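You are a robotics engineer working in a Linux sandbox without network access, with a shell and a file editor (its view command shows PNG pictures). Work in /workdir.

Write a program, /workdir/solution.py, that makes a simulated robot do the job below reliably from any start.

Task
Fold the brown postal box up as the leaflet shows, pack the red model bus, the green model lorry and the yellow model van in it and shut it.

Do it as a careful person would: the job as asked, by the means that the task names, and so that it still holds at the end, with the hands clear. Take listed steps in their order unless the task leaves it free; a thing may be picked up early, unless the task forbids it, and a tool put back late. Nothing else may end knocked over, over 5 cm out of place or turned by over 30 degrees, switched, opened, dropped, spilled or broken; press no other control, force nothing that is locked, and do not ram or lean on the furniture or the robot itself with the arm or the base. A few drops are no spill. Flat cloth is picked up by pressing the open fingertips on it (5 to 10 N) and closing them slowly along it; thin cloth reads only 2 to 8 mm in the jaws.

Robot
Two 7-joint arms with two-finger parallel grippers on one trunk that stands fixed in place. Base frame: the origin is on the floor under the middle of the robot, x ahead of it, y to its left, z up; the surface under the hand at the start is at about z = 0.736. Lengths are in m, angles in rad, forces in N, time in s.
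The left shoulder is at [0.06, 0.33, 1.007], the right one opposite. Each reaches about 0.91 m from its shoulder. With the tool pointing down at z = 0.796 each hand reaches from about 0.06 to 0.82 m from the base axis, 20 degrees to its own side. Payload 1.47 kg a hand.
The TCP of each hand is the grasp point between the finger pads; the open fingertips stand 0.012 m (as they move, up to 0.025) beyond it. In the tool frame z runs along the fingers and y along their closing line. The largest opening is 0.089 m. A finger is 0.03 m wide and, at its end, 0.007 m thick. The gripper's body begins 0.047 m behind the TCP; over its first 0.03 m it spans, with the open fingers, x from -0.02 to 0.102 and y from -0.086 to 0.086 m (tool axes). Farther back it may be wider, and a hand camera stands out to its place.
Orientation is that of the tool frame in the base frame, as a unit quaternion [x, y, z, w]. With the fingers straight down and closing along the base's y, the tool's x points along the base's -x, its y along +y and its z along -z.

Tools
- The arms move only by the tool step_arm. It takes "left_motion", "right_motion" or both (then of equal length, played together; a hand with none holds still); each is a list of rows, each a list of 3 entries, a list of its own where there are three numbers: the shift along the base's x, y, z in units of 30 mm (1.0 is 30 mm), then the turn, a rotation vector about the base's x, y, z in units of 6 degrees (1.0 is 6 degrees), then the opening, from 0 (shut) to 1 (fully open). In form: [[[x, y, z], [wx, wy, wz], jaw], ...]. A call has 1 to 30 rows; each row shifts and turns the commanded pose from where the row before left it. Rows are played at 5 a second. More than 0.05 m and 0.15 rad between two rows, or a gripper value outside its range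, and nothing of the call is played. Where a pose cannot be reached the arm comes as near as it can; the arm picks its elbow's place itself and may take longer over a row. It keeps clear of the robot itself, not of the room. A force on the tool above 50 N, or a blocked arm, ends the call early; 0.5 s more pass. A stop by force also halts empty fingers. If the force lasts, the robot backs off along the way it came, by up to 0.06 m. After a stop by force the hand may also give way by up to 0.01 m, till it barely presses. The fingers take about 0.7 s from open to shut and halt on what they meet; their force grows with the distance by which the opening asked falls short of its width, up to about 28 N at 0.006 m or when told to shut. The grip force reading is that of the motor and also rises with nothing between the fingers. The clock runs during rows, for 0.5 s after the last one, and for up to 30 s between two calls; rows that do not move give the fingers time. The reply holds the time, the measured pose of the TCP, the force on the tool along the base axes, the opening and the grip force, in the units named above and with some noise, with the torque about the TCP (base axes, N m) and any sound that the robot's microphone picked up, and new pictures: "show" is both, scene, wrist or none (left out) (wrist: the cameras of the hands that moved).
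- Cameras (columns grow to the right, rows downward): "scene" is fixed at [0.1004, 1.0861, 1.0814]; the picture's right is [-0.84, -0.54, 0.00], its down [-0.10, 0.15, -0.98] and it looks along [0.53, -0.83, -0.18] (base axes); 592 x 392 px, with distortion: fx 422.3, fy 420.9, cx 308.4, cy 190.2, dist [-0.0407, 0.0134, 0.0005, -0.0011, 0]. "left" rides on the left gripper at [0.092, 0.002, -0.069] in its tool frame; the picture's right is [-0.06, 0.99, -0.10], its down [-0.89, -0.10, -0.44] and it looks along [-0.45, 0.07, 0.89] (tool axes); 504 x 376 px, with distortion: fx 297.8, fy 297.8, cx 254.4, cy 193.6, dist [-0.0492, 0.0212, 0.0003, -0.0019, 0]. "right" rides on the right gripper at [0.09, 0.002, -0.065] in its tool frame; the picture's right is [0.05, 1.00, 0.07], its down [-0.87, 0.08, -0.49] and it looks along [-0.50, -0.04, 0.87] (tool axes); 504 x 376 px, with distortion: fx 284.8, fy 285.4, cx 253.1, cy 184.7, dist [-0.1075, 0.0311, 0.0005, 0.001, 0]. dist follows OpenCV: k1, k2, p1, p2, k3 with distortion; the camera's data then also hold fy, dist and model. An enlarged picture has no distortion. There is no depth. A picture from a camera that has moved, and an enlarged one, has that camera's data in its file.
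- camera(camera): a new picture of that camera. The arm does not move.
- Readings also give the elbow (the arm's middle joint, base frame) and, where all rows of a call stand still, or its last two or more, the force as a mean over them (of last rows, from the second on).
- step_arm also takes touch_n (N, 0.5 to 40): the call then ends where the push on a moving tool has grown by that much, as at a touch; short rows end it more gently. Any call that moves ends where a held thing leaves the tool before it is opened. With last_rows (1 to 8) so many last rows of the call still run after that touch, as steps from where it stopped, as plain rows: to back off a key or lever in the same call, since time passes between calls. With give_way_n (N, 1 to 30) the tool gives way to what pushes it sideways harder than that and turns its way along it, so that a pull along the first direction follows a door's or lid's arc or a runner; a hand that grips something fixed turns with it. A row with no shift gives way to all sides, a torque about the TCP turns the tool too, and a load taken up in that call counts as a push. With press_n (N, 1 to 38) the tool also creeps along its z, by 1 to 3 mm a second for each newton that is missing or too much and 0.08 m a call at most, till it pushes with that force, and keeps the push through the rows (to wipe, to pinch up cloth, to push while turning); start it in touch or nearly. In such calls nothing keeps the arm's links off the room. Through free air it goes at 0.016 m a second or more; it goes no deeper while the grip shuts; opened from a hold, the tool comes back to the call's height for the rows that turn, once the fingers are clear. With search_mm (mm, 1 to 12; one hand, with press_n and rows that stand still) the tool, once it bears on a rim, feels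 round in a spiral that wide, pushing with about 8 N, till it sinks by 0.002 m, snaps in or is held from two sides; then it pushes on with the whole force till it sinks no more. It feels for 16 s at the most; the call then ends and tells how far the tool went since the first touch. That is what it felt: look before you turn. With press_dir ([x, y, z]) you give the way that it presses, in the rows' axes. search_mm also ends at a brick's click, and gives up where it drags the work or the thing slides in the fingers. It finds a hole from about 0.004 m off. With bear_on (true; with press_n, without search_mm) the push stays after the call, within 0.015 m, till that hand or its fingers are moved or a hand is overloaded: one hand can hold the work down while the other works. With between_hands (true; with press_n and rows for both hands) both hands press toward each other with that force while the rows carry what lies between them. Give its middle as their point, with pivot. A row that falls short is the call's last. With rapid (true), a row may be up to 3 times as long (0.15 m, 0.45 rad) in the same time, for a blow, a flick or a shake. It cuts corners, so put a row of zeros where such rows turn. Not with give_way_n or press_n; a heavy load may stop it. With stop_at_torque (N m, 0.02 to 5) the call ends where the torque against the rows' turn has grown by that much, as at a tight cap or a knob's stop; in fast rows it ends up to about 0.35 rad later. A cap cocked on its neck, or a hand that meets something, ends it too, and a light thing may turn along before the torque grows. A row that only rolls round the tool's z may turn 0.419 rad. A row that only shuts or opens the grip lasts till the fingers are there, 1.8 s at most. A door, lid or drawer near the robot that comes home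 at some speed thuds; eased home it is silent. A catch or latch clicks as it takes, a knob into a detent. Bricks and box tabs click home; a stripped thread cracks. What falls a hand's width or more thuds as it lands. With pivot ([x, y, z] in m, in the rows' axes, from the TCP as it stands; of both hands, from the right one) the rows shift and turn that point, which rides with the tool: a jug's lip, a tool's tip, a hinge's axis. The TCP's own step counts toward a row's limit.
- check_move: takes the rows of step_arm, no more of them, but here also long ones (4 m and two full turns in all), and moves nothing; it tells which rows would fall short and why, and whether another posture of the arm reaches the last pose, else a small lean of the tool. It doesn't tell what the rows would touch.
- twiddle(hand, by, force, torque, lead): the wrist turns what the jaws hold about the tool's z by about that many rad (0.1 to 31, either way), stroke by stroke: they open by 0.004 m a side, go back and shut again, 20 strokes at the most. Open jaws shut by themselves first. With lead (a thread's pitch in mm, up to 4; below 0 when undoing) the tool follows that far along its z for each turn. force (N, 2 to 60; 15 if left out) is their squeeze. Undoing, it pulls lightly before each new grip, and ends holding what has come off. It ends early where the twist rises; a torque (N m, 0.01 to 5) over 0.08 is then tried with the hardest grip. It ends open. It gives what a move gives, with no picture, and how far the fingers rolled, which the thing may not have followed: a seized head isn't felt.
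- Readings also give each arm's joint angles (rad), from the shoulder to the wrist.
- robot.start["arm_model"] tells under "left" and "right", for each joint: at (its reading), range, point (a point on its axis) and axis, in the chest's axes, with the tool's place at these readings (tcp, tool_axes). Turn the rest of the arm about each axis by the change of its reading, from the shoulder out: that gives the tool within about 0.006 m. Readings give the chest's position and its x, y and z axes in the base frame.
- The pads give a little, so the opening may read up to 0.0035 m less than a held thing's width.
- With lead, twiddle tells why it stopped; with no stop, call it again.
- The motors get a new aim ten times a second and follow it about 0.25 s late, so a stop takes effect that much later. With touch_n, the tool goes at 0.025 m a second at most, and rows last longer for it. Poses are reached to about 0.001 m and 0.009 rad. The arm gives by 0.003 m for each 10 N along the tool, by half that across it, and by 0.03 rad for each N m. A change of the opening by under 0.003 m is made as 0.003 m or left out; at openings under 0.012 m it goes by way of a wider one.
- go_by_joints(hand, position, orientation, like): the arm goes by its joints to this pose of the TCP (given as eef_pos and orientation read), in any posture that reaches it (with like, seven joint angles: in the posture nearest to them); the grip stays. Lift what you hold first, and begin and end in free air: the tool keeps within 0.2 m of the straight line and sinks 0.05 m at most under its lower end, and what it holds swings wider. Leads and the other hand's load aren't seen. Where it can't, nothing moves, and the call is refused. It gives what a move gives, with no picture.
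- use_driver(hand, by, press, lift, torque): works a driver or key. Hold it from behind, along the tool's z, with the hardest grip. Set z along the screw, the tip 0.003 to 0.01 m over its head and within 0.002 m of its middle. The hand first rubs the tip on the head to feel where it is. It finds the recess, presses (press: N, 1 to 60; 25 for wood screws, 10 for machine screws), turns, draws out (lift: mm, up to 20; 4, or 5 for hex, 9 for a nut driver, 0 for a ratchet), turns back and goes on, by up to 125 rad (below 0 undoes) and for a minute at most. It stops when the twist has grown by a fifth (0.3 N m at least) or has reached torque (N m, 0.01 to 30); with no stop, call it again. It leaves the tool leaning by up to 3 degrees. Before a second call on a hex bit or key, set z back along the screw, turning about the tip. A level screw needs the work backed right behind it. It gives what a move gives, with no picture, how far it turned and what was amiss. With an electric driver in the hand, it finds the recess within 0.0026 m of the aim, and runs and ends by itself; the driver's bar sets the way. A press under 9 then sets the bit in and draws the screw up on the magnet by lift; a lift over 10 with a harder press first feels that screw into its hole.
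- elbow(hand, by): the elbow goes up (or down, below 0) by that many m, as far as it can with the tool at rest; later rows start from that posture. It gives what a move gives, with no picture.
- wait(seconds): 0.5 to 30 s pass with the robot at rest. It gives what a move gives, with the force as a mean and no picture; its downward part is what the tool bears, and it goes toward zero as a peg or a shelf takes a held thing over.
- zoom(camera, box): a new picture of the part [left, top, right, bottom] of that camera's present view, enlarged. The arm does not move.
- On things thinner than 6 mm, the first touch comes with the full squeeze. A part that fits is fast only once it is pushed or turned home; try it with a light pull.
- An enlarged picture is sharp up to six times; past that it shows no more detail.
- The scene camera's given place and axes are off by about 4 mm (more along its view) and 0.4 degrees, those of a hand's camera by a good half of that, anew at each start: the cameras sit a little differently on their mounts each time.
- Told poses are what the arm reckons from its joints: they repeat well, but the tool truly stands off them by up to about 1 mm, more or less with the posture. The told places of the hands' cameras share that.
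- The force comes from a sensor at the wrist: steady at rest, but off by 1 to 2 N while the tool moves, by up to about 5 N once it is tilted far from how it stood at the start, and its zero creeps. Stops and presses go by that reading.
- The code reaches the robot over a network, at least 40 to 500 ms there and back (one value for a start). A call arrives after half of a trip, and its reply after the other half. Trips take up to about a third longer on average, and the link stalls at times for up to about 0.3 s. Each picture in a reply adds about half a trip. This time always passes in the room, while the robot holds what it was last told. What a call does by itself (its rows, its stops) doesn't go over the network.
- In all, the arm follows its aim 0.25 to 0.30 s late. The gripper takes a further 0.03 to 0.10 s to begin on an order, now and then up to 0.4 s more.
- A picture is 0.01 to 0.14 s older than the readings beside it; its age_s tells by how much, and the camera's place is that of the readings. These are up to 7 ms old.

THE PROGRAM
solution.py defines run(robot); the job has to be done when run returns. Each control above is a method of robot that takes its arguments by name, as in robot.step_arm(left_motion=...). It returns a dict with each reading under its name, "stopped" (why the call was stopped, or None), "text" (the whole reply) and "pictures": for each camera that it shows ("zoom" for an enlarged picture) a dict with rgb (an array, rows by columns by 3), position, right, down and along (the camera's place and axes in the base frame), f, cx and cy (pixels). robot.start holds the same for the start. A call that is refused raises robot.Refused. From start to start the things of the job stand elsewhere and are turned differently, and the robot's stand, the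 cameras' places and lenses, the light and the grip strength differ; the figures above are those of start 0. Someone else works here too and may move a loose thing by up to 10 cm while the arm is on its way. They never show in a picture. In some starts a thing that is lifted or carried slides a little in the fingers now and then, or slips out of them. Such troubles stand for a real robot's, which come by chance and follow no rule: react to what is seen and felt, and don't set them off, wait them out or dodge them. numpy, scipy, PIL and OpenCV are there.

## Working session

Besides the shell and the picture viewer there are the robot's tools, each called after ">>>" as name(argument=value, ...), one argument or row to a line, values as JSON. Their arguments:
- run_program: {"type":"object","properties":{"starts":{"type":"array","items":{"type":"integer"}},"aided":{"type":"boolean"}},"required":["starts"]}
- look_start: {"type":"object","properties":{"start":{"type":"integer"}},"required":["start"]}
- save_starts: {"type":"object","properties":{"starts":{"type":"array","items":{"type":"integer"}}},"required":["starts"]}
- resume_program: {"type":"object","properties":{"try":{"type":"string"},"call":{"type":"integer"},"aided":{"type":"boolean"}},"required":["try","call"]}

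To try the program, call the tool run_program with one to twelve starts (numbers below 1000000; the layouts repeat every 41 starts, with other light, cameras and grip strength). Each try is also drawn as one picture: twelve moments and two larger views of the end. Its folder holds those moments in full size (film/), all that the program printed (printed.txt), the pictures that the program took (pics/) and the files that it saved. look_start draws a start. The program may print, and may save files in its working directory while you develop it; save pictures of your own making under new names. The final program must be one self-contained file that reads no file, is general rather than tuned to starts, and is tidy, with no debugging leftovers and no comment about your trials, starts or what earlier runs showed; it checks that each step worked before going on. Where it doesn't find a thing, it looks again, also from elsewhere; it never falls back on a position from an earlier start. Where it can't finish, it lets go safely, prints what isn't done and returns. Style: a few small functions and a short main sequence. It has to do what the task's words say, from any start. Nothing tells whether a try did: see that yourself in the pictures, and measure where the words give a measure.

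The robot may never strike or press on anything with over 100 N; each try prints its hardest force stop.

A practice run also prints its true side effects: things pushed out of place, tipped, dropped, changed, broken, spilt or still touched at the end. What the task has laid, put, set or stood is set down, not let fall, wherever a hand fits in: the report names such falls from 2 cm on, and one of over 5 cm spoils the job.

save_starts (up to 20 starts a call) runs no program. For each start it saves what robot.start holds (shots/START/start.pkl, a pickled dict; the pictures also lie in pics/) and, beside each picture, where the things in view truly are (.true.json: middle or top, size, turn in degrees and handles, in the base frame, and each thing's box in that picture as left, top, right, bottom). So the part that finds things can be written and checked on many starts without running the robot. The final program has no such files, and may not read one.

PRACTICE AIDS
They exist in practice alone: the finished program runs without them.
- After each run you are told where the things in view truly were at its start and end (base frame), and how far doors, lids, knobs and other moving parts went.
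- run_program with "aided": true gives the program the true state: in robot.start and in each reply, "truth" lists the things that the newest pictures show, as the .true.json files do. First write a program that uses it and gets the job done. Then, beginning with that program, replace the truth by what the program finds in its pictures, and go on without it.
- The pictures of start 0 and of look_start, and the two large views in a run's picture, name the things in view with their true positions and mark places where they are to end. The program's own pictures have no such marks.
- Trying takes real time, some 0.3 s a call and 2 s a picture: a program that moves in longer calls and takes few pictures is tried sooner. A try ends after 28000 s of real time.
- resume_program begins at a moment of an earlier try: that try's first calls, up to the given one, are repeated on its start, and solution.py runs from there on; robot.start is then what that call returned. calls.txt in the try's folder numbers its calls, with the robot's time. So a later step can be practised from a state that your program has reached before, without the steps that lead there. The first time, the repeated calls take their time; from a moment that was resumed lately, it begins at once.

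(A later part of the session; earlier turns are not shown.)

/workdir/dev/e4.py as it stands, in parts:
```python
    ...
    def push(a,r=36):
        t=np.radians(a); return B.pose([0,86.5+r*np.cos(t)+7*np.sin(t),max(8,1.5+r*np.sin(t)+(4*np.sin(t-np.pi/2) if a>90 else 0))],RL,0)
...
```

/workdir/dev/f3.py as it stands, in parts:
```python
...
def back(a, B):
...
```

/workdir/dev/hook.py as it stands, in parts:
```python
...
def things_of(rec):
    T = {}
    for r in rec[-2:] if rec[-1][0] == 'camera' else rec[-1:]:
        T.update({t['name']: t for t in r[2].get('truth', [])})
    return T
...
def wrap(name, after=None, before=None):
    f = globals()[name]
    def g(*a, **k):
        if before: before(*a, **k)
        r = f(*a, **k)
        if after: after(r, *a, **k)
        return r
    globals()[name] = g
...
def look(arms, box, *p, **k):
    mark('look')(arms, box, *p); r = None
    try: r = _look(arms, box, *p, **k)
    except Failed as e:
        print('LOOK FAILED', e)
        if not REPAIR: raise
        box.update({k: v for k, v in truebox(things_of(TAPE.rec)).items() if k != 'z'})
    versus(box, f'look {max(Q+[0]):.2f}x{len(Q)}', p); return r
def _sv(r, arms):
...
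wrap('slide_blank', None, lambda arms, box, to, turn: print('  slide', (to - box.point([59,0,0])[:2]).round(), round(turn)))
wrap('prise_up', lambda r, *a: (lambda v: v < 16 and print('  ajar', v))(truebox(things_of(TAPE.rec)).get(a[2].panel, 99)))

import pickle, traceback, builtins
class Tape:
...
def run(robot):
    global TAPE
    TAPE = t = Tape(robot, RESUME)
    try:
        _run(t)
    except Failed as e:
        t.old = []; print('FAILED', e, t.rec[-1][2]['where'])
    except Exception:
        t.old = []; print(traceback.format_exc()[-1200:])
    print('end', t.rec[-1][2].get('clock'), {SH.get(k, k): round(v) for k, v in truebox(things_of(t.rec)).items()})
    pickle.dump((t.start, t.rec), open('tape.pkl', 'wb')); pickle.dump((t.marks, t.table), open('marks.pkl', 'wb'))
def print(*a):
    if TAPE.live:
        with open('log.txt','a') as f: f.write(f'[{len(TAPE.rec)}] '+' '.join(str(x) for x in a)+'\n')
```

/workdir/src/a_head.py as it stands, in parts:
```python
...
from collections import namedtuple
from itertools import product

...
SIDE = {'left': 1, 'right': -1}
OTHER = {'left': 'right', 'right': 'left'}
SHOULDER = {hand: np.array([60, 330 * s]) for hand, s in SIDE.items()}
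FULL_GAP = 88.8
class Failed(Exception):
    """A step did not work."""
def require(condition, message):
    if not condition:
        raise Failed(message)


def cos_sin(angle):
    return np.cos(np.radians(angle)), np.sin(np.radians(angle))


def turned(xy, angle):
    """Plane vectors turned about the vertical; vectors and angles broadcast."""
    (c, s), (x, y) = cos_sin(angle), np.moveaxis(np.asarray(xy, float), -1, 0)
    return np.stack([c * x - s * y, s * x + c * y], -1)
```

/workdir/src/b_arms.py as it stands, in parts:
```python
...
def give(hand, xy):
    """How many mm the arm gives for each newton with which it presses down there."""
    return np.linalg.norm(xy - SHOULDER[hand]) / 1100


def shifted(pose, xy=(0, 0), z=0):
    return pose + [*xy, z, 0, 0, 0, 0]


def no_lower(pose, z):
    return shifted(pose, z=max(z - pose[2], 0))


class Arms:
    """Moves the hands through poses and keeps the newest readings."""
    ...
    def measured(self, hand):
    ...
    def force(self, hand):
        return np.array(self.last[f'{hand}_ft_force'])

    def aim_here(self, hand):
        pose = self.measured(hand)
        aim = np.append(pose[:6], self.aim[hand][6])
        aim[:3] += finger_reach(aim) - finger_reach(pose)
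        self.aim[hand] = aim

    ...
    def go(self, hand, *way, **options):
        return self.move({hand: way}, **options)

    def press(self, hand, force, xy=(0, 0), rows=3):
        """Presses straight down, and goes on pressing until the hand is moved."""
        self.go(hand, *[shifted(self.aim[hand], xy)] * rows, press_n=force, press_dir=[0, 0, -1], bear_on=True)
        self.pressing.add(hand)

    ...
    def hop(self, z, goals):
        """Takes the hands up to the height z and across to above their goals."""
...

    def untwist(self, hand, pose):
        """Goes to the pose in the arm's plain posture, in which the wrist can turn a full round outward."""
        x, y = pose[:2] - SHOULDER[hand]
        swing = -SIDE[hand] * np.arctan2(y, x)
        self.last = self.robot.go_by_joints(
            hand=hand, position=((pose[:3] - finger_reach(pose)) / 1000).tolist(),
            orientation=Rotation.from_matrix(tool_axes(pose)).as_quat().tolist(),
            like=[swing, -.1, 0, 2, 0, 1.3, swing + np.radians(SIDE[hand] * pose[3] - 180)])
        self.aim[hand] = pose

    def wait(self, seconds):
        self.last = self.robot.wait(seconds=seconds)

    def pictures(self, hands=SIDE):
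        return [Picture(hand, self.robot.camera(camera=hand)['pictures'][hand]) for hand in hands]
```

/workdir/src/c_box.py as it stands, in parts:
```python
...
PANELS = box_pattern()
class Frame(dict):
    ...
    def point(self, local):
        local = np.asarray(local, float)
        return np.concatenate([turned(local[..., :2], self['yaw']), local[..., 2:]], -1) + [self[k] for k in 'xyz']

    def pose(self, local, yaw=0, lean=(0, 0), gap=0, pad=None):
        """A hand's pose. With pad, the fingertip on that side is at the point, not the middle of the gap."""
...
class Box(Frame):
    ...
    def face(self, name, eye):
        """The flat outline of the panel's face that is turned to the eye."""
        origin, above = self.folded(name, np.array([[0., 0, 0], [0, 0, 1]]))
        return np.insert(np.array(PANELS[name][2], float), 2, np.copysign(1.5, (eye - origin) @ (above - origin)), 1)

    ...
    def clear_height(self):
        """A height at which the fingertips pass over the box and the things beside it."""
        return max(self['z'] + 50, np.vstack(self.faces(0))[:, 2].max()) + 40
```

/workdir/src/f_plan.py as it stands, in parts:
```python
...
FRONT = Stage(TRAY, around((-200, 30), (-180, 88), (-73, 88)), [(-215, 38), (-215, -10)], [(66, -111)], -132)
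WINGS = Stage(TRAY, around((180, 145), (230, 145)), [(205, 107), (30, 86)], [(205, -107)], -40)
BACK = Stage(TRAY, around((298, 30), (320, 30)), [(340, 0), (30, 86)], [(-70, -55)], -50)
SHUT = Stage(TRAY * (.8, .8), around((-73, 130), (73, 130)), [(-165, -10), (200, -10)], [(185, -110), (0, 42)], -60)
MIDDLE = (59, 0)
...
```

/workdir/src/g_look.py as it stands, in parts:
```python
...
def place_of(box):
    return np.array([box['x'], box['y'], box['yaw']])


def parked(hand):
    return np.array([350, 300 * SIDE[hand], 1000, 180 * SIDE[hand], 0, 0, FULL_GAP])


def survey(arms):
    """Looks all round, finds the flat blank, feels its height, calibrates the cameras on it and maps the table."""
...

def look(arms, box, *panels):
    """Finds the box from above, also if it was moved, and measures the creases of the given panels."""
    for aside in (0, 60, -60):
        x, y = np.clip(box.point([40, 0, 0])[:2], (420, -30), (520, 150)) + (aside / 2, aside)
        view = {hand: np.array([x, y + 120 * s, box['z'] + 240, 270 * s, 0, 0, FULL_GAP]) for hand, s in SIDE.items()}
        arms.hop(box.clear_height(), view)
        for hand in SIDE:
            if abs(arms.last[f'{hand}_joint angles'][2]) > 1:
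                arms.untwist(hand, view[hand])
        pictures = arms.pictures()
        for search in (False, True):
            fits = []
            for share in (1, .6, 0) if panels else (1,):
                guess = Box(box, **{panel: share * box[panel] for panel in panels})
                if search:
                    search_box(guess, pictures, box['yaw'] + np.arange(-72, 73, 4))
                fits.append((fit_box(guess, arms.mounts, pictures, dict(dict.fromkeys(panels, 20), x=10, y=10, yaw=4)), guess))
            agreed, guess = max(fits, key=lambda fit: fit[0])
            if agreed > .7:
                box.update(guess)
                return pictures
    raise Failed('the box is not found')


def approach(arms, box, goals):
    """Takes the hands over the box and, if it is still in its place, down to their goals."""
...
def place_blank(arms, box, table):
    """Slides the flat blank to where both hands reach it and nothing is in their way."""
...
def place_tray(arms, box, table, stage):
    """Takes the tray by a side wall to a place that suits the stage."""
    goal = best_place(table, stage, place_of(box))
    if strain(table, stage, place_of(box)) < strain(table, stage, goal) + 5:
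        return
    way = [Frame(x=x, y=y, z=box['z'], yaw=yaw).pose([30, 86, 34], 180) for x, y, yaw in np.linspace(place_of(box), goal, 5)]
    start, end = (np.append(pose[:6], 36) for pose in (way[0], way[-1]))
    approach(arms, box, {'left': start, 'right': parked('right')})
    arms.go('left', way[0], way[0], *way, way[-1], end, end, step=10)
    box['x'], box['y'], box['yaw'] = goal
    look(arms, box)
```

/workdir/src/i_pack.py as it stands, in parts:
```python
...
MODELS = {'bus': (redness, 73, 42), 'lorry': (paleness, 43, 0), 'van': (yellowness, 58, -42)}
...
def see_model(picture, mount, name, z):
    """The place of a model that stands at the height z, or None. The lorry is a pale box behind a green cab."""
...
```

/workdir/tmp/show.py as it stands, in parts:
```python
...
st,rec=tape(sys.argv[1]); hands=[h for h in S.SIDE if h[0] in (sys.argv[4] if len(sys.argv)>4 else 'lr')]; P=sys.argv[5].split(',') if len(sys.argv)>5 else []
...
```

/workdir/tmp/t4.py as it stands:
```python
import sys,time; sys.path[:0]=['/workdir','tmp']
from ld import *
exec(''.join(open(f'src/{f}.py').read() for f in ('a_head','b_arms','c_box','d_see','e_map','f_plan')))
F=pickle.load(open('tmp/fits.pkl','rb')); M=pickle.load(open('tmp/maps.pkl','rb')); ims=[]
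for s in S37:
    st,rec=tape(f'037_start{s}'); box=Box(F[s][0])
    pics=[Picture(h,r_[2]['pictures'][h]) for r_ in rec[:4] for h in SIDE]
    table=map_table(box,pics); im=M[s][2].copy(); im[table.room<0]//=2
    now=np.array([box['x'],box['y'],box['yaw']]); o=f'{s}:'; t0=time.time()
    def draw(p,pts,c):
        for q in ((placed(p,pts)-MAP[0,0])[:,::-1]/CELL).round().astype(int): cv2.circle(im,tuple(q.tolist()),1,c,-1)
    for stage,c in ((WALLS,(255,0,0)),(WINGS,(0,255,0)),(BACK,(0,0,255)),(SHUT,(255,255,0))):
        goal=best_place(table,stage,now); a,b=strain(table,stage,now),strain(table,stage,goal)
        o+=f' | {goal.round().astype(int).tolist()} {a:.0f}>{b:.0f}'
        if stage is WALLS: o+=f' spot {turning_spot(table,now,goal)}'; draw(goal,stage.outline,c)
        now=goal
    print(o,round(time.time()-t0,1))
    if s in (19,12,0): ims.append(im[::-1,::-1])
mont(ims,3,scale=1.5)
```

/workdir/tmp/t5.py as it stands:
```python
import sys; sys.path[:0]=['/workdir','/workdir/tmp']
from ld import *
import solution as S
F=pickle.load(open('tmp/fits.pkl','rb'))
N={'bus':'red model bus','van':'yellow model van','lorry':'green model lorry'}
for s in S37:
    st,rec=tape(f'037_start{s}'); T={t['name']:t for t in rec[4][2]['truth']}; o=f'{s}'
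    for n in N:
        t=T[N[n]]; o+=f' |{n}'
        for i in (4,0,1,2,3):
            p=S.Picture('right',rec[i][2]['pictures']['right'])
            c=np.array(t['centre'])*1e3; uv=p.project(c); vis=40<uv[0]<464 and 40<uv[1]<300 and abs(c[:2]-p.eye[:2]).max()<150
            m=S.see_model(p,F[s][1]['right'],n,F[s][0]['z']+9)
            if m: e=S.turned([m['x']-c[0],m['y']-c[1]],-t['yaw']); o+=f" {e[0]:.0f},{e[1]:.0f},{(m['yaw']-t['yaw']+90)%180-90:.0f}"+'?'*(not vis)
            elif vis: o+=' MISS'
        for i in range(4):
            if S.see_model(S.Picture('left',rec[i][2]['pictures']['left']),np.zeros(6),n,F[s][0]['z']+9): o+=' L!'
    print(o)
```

```bash
cd /workdir && cat > src/h_fold.py <<'E'
# ---------------------------------------------------------------- folding

class Crease:
    """Poses for a hand that closes across a panel's crease, at the given place along it."""

    def __init__(self, box, panel, along):
        hinge = np.array(PANELS[panel][1], float)
        self.box, self.panel, self.out = box, panel, np.sign(hinge)
        self.point = np.where(hinge, hinge, along)
        self.hand, self.yaw = 'right' if hinge[1] < 0 else 'left', 180 * self.out[1] or 270

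    def at(self, out, z, lean=6, gap=44):
        """The outer fingertip stands that far outside the crease, and the hand leans outward."""
        return self.box.pose([*(self.point + self.out * out), z], self.yaw, self.out * lean, gap, self.out)

    def holder(self):
        """Where the other hand holds the card down meanwhile."""
        x, y = self.out
        if y:
            return self.box.pose([.95 * self.point[0], -y * 34, 18], -y * 270, (0, -y * 16), 60)
        return self.box.pose([42, -15, 18], -270, (3, -19), 30) if x < 0 else self.box.pose([-30, -5, 18], -15, (-8, -10))


def set_about(arms, crease, start):
    """Brings the working hand to its start while the other pins the card, braced against its push."""
    box, hand = crease.box, OTHER[crease.hand]
    if hand in arms.pressing:
        arms.go(crease.hand, start, step=12)
        return
    approach(arms, box, {crease.hand: start, hand: crease.holder()})
    touch = shifted(arms.aim[hand], z=-11)
    arms.go(hand, touch, shifted(touch, (SHOULDER[hand] - touch[:2]) / 90, -26 * give(hand, touch[:2])), step=5)
    for _ in range(2):
        arms.press(hand, 28, .6 * (arms.force(hand)[:2] + turned(4 * crease.out, box['yaw'])))


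def prise_up(arms, crease, length):
    """Presses a fingertip against the flat panel's edge and lifts it far enough that it stays ajar."""
    hand, depth = crease.hand, 9
    arms.aim_here(hand)
    arms.go(hand, *(crease.at(length + out, z) for out, z in ((7, 1), (2, 1), (2, -1), (2, -1), (-depth, -1))), step=4)
    for _ in range(2):
        missing = 12 - arms.force(hand) @ [*turned(crease.out, crease.box['yaw']), -.4]
        if missing > 1.5:
            depth += min(missing, 4)
            arms.go(hand, crease.at(length - depth, -1), step=3)
    arms.go(hand, *(crease.at((length - depth) * c + s, 1 + (length - 4) * s - c) for c, s in map(cos_sin, range(5, 56, 5))), step=7)
    arms.go(hand, crease.at(length + 4, .7 * length, 12), crease.at(length + 4, 2, 12), step=10)


def overfold(arms, crease, length, angle):
    """Pushes a panel of that length round its crease to the angle, holds it there and lets it spring back."""
    def arc(turn):
        c, s = cos_sin(turn)
        return crease.at((length - 10) * c + 1.5 * s, 2 + (length - 10) * s - c,
                         np.interp(turn, [20, 150], [12, 28]), np.interp(turn, [60, 130], [44, 24]))

    now = crease.box[crease.panel]
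    set_about(arms, crease, crease.at(length * cos_sin(now)[0] + 9, 15))
    if now < 14:
        prise_up(arms, crease, length)
    require(arms.go(crease.hand, *map(arc, np.linspace(max(now - 25, 0), angle, 20)), step=7, touch_n=35), f'the {crease.panel} jams')
    arms.wait(5)
    arms.go(crease.hand, arc(125), crease.at(0, length - 10, 15, 30), crease.at(30, length - 5, 6, 60), step=10)


def fold_side(arms, box, hand):
    overfold(arms, Crease(box, f'{hand} side', 0), 50.5, 158)


def fold_ears(arms, box, hand):
    """Sweeps each ear inward with the inner finger and pinches it against its side."""
    def finger(end, x, y, gap, pad=-1):
        return box.pose([end * x, s * y, 11], s * 180, (-end * 14 * (x > 95), 0), gap, (0, s * pad))

    s = SIDE[hand]
    set_about(arms, Crease(box, f'{hand} side', 0), shifted(finger(-1, 120, 138, 14), z=65))
    for end in (-1, 1):
        arms.hop(box['z'] + 75, {hand: finger(end, 120, 138, 14)})
        arms.go(hand, finger(end, 120, 138, 14))
        sweep = [finger(end, 84.2 + 42 * c, 86.5 - 42 * n + 8 * max(c, 0), min(62, 104 - 72 * c))
                 for c, n in map(cos_sin, (0, 30, 60, 90, 110, 130))]
        arms.go(hand, *sweep, *[finger(end, 46, 88, 17, 1)] * 2, step=9)
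        arms.go(hand, finger(end, 90, 112, 88, 1), step=12)


def fold_inner_wall(arms, box):
    overfold(arms, Crease(box, 'inner wall', -10), 47.5, 155)


def carry_up(arms, crease, length, lean):
    """Grips the upright panel that stands that far from the crease, and takes it round a quarter turn."""
    def carried(turn):
        (c, s), (lean_c, lean_s) = cos_sin(turn), cos_sin(lean * turn / 90)
        return crease.at(length * c - 23 * lean_s, 1.5 + 23 * lean_c + (length - .5) * s, -lean * turn / 90, 0)

    set_about(arms, crease, crease.at(length + 30, 22, 6, 60))
    arms.go('left', carried(0), carried(0), step=8)
    require(arms.measured('left')[6] > 1, f'there is no grip to raise the {crease.panel} by')
    arms.go('left', *map(carried, np.linspace(5, 89, 16)), step=20)


def raise_front_wall(arms, box):
    crease = Crease(box, 'front wall', 10)
    carry_up(arms, crease, 57, 18)
    arms.go('left', crease.at(10, 80, -10, 50), crease.at(50, 70, 10, 80), step=12)


def lock_inner_wall(arms, box):
    """Rolls the inner wall down over the ears and pinches it home while the other hand presses from above."""
    crease, top = Crease(box, 'front wall', 38), box.pose([-66, -55, 58], -180, (0, -20))
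    set_about(arms, crease, crease.at(53, 36, 20, 80))
    arms.clicks = 0
    roll = ((32, 38, 22, 80), (16, 47, 30, 80), (3.5, 51, 38, 80), (3, 51, 38, 48), (2.5, 48, 12, 44), (2.5, 37, 2, 42), (2.5, 27, 2, 36))
    arms.go('left', *(crease.at(*pose) for pose in roll), step=7)
    arms.go('left', crease.at(2, 21, 2, 24), *[crease.at(1.5, 16, 0, 12)] * 2, step=4)
    for _ in range(3):
        arms.hop(box['z'] + 85, {'right': top})
        arms.go('right', top, step=6)
        arms.press('right', 12, rows=6)
        arms.go('left', *[crease.at(-3.5, 13, 0, 0)] * 2, step=4)
        arms.press('right', 35, rows=10)
        arms.go('left', *[crease.at(18, 16, 0, 50)] * 4, step=8)
        if arms.clicks >= 2:
            return
    raise Failed('the tabs do not click home')


def fold_wing(arms, box, hand):
    overfold(arms, Crease(box, f'{hand} wing', 205), 42.5, 168)


def fold_flap(arms, box):
    overfold(arms, Crease(box, 'flap', 0), 42.3, 140)


def raise_back_wall(arms, box):
    crease = Crease(box, 'back wall', 0)
    carry_up(arms, crease, 184.2, 30)
    arms.wait(4)
    arms.go('left', crease.at(20, 210, -10, 60), crease.at(40, 240, 0, 60), step=12)


E
sed -i 's/((green > 1.25 \* red + 3) \& (green > 1.1 \* blue + 2)).mean() > .15/((green > 1.22 * red + 2) \& (green > 1.03 * blue + 1)).mean() > .1/' src/i_pack.py
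cat >> src/i_pack.py <<'E'
def find_models(arms, box, names):
    """Looks down from one spot after another until some of these models are seen."""
    for x, y in ((470, -170), (400, -80), (560, -90), (400, -250), (560, -250), (box['x'], min(box['y'], 110))):
        view = np.array([x, y + 50, box['z'] + 185, -270, 0, 20, FULL_GAP])
        arms.hop(box.clear_height(), {'left': parked('left'), 'right': view})
        picture, = arms.pictures(['right'])
        seen = {name: see_model(picture, arms.mounts['right'], name, box['z'] + 9) for name in names}
        if any(seen.values()):
            return {name: place for name, place in seen.items() if place}
    raise Failed(f'the {" and the ".join(names)} cannot be found')


def elbow_room(places, name):
    """How far the fingers are from the other models' middle lines when they take this one."""
    fingers = places[name].point(list(product((-16, 0, 16), (-26, 26), [0])))
    lines = [places[other].point([(x, 0, 0) for x in range(-25, 26, 5)]) for other in places if other != name]
    return min([np.linalg.norm(fingers[:, None] - line, axis=2).min() for line in lines], default=0)


def over_model(box, place):
    """The pose above a model, that way round in which the hand's camera has most room."""
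    def room(yaw):
        camera = place.point([0, 0, 0])[:2] + turned((-95, 0), yaw)
        return min(np.linalg.norm(camera - box.point([170, 0, 0])[:2]) - 150, camera[1] + 400, camera[0] - 230)

    yaw = max(place['yaw'] % -180 + np.array([0, -180]), key=lambda yaw: room(yaw) - 1000 * (yaw < -310))
    return place.pose([0, 0, 100], yaw - place['yaw'], gap=40)


def pick(arms, box, name, place):
    arms.hop(box.clear_height(), {'right': over_model(box, place)})
    arms.go('right', over_model(box, place))
    near = see_model(arms.pictures(['right'])[0], arms.mounts['right'], name, place['z']) or place
    shift, turn = np.split(place_of(near) - place_of(place), [2])
    require(np.linalg.norm(shift) < 15, f'the {name} has been moved')
    above = arms.aim['right'] + [*shift, -68, (turn[0] + 90) % 180 - 90, 0, 0, 0]
    arms.go('right', above, step=20)
    arms.go('right', shifted(above, z=-44), step=3, touch_n=4)
    require(arms.aim['right'][2] < box['z'] + 16, f'something is in the way beside the {name}')
    grip = shifted(arms.aim['right'], z=4)
    arms.go('right', grip, *[with_gap(grip, 14)] * 2, shifted(with_gap(grip, 14), z=65), step=10)


def set_down(arms, box, name):
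    """Carries the model in over the side wall and lowers it until the floor takes it."""
    def berth(z, y=MODELS[name][2]):
        return box.pose([2, y, z], -180, gap=14)

    for way in ([berth(78, -170)], [berth(78), berth(36)]):
        require(arms.measured('right')[6] > 17, f'the {name} is not in the grip')
        arms.go('right', *way, step=20)
    arms.go('right', berth(1), step=3, touch_n=3)
    held, down = arms.measured('right')[6] > 17, with_gap(arms.aim['right'], 37)
    arms.go('right', down, down, shifted(down, z=60), step=10)
    require(held, f'the {name} has slipped out')


def pack(arms, box):
    left = list(MODELS)
    for _ in range(12):
        places = find_models(arms, box, left)
        name = max(places, key=lambda name: elbow_room(places, name))
        try:
            pick(arms, box, name, places[name])
            set_down(arms, box, name)
            left.remove(name)
        except Failed as trouble:
            print(f'Trying again: {trouble}.')
        if not left:
            return
    raise Failed(f'the {" and the ".join(left)} cannot be packed')


E
cat > src/j_shut.py <<'E'
# ---------------------------------------------------------------- shutting

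def on_lid(box, angle, reach, lean=0, gap=84):
    """The outer fingertip lies on the lid, that far from its crease, with the back wall upright."""
    c, s = cos_sin(angle)
    return Crease(box, 'back wall', 0).at(1.5 * c - reach * s, 52.6 + reach * c + 1.5 * s, lean, gap)


def on_flap(box, angle, flap, depth):
    """As on_lid, while the other fingertip holds the flap at its angle, that far down its face."""
    c, s = cos_sin(flap)
    along, down = 49 + depth * c + 1.5 * s, 1.5 + depth * s - 1.5 * c
    return on_lid(box, angle, 84, 90 - angle - np.degrees(np.arctan2(down, along)), np.hypot(along, down))


def swing_lid_over(arms, box):
    """Pushes the lid up and forward from behind while the other hand holds the front wall down."""
    def behind(turn, out=1.5):
        c, s = cos_sin(turn)
        return Crease(box, 'back wall', 0).at(184.2 * c + out, 184.2 * s - np.interp(turn, [55, 90], [11, 24]), 0, 84)

    def holder(x, y, z):
        return box.pose([x, y, z], -180, (-5, -27))

    now = box['back wall'] + .72 * box['lid']
    approach(arms, box, {'left': behind(now, 22), 'right': holder(-68, -62, 72)})
    arms.go('right', holder(-68, -62, 56), step=5)
    arms.press('right', 15)
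    arms.go('left', *map(behind, np.linspace(now, 90, 12)), *(on_lid(box, angle, 108) for angle in (8, 16, 24, 30)), step=18)
    arms.pressing.clear()
    arms.go('right', holder(-68, -68, 64), holder(-68, -110, 70), step=8)
    arms.aim_here('right')
    arms.go('right', holder(-60, -170, 95))
    arms.go('left', on_lid(box, 40, 106), on_lid(box, 48, 102), step=8)


def shut(arms, box):
    """Brings the lid over, tucks the flap in and presses the lid down while the other hand backs the box."""
    def backer(x, y, z):
        return box.pose([x, y, z], -180, (20, -20))

    swing_lid_over(arms, box)
    box.update(zip('xy', box.point([-5, 0, 0])))  # Once it is let go, the push on the lid slides the box.
    arms.go('left', on_lid(box, 55, 90, 12), on_lid(box, 58, 84, 24, 80), step=8)
    arms.go('right', backer(130, -150, 80), backer(125, 0, 50))
    arms.go('right', backer(86.5, 0, 38), step=8)
    tuck = ((58, 45, 28), (58, 65, 28), (58, 85, 28), (60, 108, 28), (68, 108, 28), (76, 107, 27), (80, 100, 20))
    home = [on_lid(box, 84, 84, 0, 60), on_lid(box, 87, 85, 10, 60), on_lid(box, 92, 90, 10, 60)]
    if arms.go('left', *(on_flap(box, *pose) for pose in tuck), *home, step=5, touch_n=20):
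        arms.wait(5)
    arms.go('left', shifted(with_gap(arms.aim['left'], 70), z=35), step=5)
    arms.go('right', backer(125, 0, 50), backer(130, -150, 80), step=15)


E
cat > src/z_main.py <<'E'
# ---------------------------------------------------------------- the job

def work(arms, box, step, creases, *args, watch=True):
    """Does a step, and repeats it until the creases are seen within their (angle, slack).

    A step that isn't watched is trusted if it felt right, and the hands stay where they are for the next.
    """
    angles = {panel: angle for panel, (angle, _) in creases.items()}
    for _ in range(3):
        try:
            step(arms, box, *args)
            if not watch:
                return box.update(angles)
        except Failed as trouble:
            print(f'Looking again: {trouble}.')
        look(arms, box, angles)
        if all(abs(box[panel] - angle) < slack for panel, (angle, slack) in creases.items()):
            return
    raise Failed(f'the {next(iter(creases))} does not stay folded')


def fold_box(arms, box, table):
    place_blank(arms, box, table)
    for hand in SIDE:
        work(arms, box, fold_side, {f'{hand} side': (87, 9), f'{hand} front ear': (-20, 60), f'{hand} back ear': (-20, 60)}, hand)
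    for hand in SIDE:
        work(arms, box, fold_ears, {f'{hand} front ear': (83, 20), f'{hand} back ear': (83, 20)}, hand)
    place_tray(arms, box, table, FRONT)
    work(arms, box, fold_inner_wall, {'inner wall': (85, 25)}, watch=False)
    work(arms, box, raise_front_wall, {'front wall': (41, 15), 'inner wall': (65, 25)}, watch=False)
    work(arms, box, lock_inner_wall, {'front wall': (90, 10), 'wall top': (88, 60), 'inner wall': (92, 60)})
    place_tray(arms, box, table, WINGS)
    for hand in SIDE:
        work(arms, box, fold_wing, {f'{hand} wing': (97, 12)}, hand)
    place_tray(arms, box, table, BACK)
    work(arms, box, fold_flap, {'flap': (75, 25)})
    work(arms, box, raise_back_wall, {'back wall': (35, 15), 'flap': (62, 25)})


def run(robot):
    arms, to_do = Arms(robot), 'folding, packing and shutting the box'
    try:
        box, table = survey(arms)
        fold_box(arms, box, table)
        to_do = 'packing and shutting the box'
        place_tray(arms, box, table, SHUT)
        pack(arms, box)
        to_do = 'shutting the box'
        look(arms, box, {'back wall': box['back wall']})
        work(arms, box, shut, {'lid': (92, 7), 'back wall': (88, 7), 'flap': (88, 15)})
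    except (Failed, robot.Refused) as trouble:
        print(f'Not done: {to_do}, because {trouble}.')
        arms.let_go()
E
python3 - <<'E'
p='/workdir/src/z_main.py'; s=open(p).read(); s=s.replace("{'inner wall': (85, 25)}, watch=False)","{'inner wall': (85, 25)})"); open(p,'w').write(s)
p='/workdir/src/b_arms.py'; s=open(p).read()
s=s.replace("def no_lower(","def with_gap(pose, gap):\n    return np.append(pose[:6], gap)\n\n\ndef no_lower(").replace("np.append(pose[:6], self.aim[hand][6])","with_gap(pose, self.aim[hand][6])")
s=s.replace('''    def untwist(''','''    def let_go(self):
        """Opens each hand a little and lifts it clear."""
        for hand in SIDE:
            self.aim_here(hand)
            loose = with_gap(self.aim[hand], max(self.aim[hand][6], 40))
            with suppress(Failed, self.robot.Refused):
                self.go(hand, loose, loose, no_lower(loose, 960), step=15)

    def untwist(''')
open(p,'w').write(s)
p='/workdir/src/a_head.py'; s=open(p).read(); s=s.replace("from itertools","from contextlib import suppress\nfrom itertools"); open(p,'w').write(s)
p='/workdir/src/f_plan.py'; s=open(p).read(); s=s.replace("[(-165, -10), (200, -10)], [(185, -110)","[(-165, 0), (200, 0)], [(185, -95)"); open(p,'w').write(s)
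p='/workdir/src/g_look.py'; s=open(p).read()
s=s.replace("[350, 300 * SIDE[hand], 1000","[345, 80 + 380 * SIDE[hand], 1000")
s=s.replace('''def look(arms, box, *panels):
    """Finds the box from above, also if it was moved, and measures the creases of the given panels."""''','''def look(arms, box, angles=()):
    """Finds the box from above, also if it was moved, and measures the creases that should have come to these angles."""''')
s=s.replace("(1, .6, 0) if panels","(1, .5, 0) if angles").replace("{panel: share * box[panel] for panel in panels}","{panel: box[panel] + share * (angles[panel] - box[panel]) for panel in angles}").replace("fromkeys(panels, 20)","fromkeys(angles, 20)")
s=s.replace("    start, end = (np.append(pose[:6], 36) for pose in (way[0], way[-1]))\n","    start, end = with_gap(way[0], 36), with_gap(way[-1], 36)\n")
open(p,'w').write(s)
p='/workdir/dev/hook.py'; s=open(p).read(); s=s.replace("a[2].panel","a[1].panel").replace("f'look {max(Q+[0]):.2f}x{len(Q)}', p)","f'look {max(Q+[0]):.2f}x{len(Q)}', p[0] if p else ())").replace("t.rec[-1][2].get('clock')","[c[2]['clock'] for c in t.rec if 'clock' in c[2]][-1]")
s=s.replace("import pickle, traceback","wrap('set_down', lambda r, arms, box, n: print('  set', n, [(box_local(box, t), t['tilt']) for k, t in things_of(TAPE.rec).items() if k.endswith(n)]))\ndef box_local(box, t): c = np.array(t['centre']) * 1000 - box.point([0, 0, 0]); return np.round([*turned(c[:2], -box['yaw']), c[2], (t['yaw'] - box['yaw'] + 90) % 180 - 90]).tolist()\nimport pickle, traceback")
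open(p,'w').write(s)
E
./mk2 1 && python3 tmp/t4.py | cut -c1-170; python3 tmp/t5.py | grep -o "^[0-9]*\||lorry.*" | paste - -
```

```text
0	|lorry -1,1,0 -1,1,0? -1,1,1 -1,1,-0? -2,1,-0
12	|lorry -0,-0,0 1,-0,0? 1,-0,0?
19	|lorry -1,-1,0
37	|lorry -1,0,-0 37,11,-17? -1,-2,0 -2,-2,0? -2,-0,0
39	|lorry 0,0,-1 3,1,-1? 3,1,-0? 3,1,-0?
28	|lorry 0,0,-0 0,0,-1 -1,1,-1? 0,2,-0 1,1,-0?
31	|lorry -0,-0,-0 -0,1,-0? 3,1,-0?
35	|lorry -0,-1,-0 1,-1,-0?
18	|lorry -0,-2,0 0,-1,0? MISS
34	|lorry 0,-1,1 0,-0,-0 1,0,1? 0,-1,1 1,-1,-1?Traceback (most recent call last):
  File "/workdir/tmp/t4.py", line 12, in <module>
    for stage,c in ((WALLS,(255,0,0)),(WINGS,(0,255,0)),(BACK,(0,0,255)),(SHUT,(255,255,0))):
                     ^^^^^
NameError: name 'WALLS' is not defined
```

```bash
cd /workdir && wc -l src/*.py && cat mk2
```

```text
   42 src/a_head.py
  145 src/b_arms.py
   72 src/c_box.py
  109 src/d_see.py
   34 src/e_map.py
   80 src/f_plan.py
  112 src/g_look.py
  143 src/h_fold.py
  122 src/i_pack.py
   54 src/j_shut.py
   53 src/z_main.py
  966 total
#!/bin/bash
# usage: [X=dev/exp.py] mk2 final | mk2 REPAIR(0/1) [run call]
cd /workdir; cat src/*.py $X > solution.py
if [ "$1" != final ]; then
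echo "REPAIR=$1" >> solution.py
if [ -n "$2" ]; then echo "RESUME=('$2',$3)" >> solution.py; else echo "RESUME=None" >> solution.py; fi
cat dev/hook.py >> solution.py; fi; python3 -c "import solution"
```

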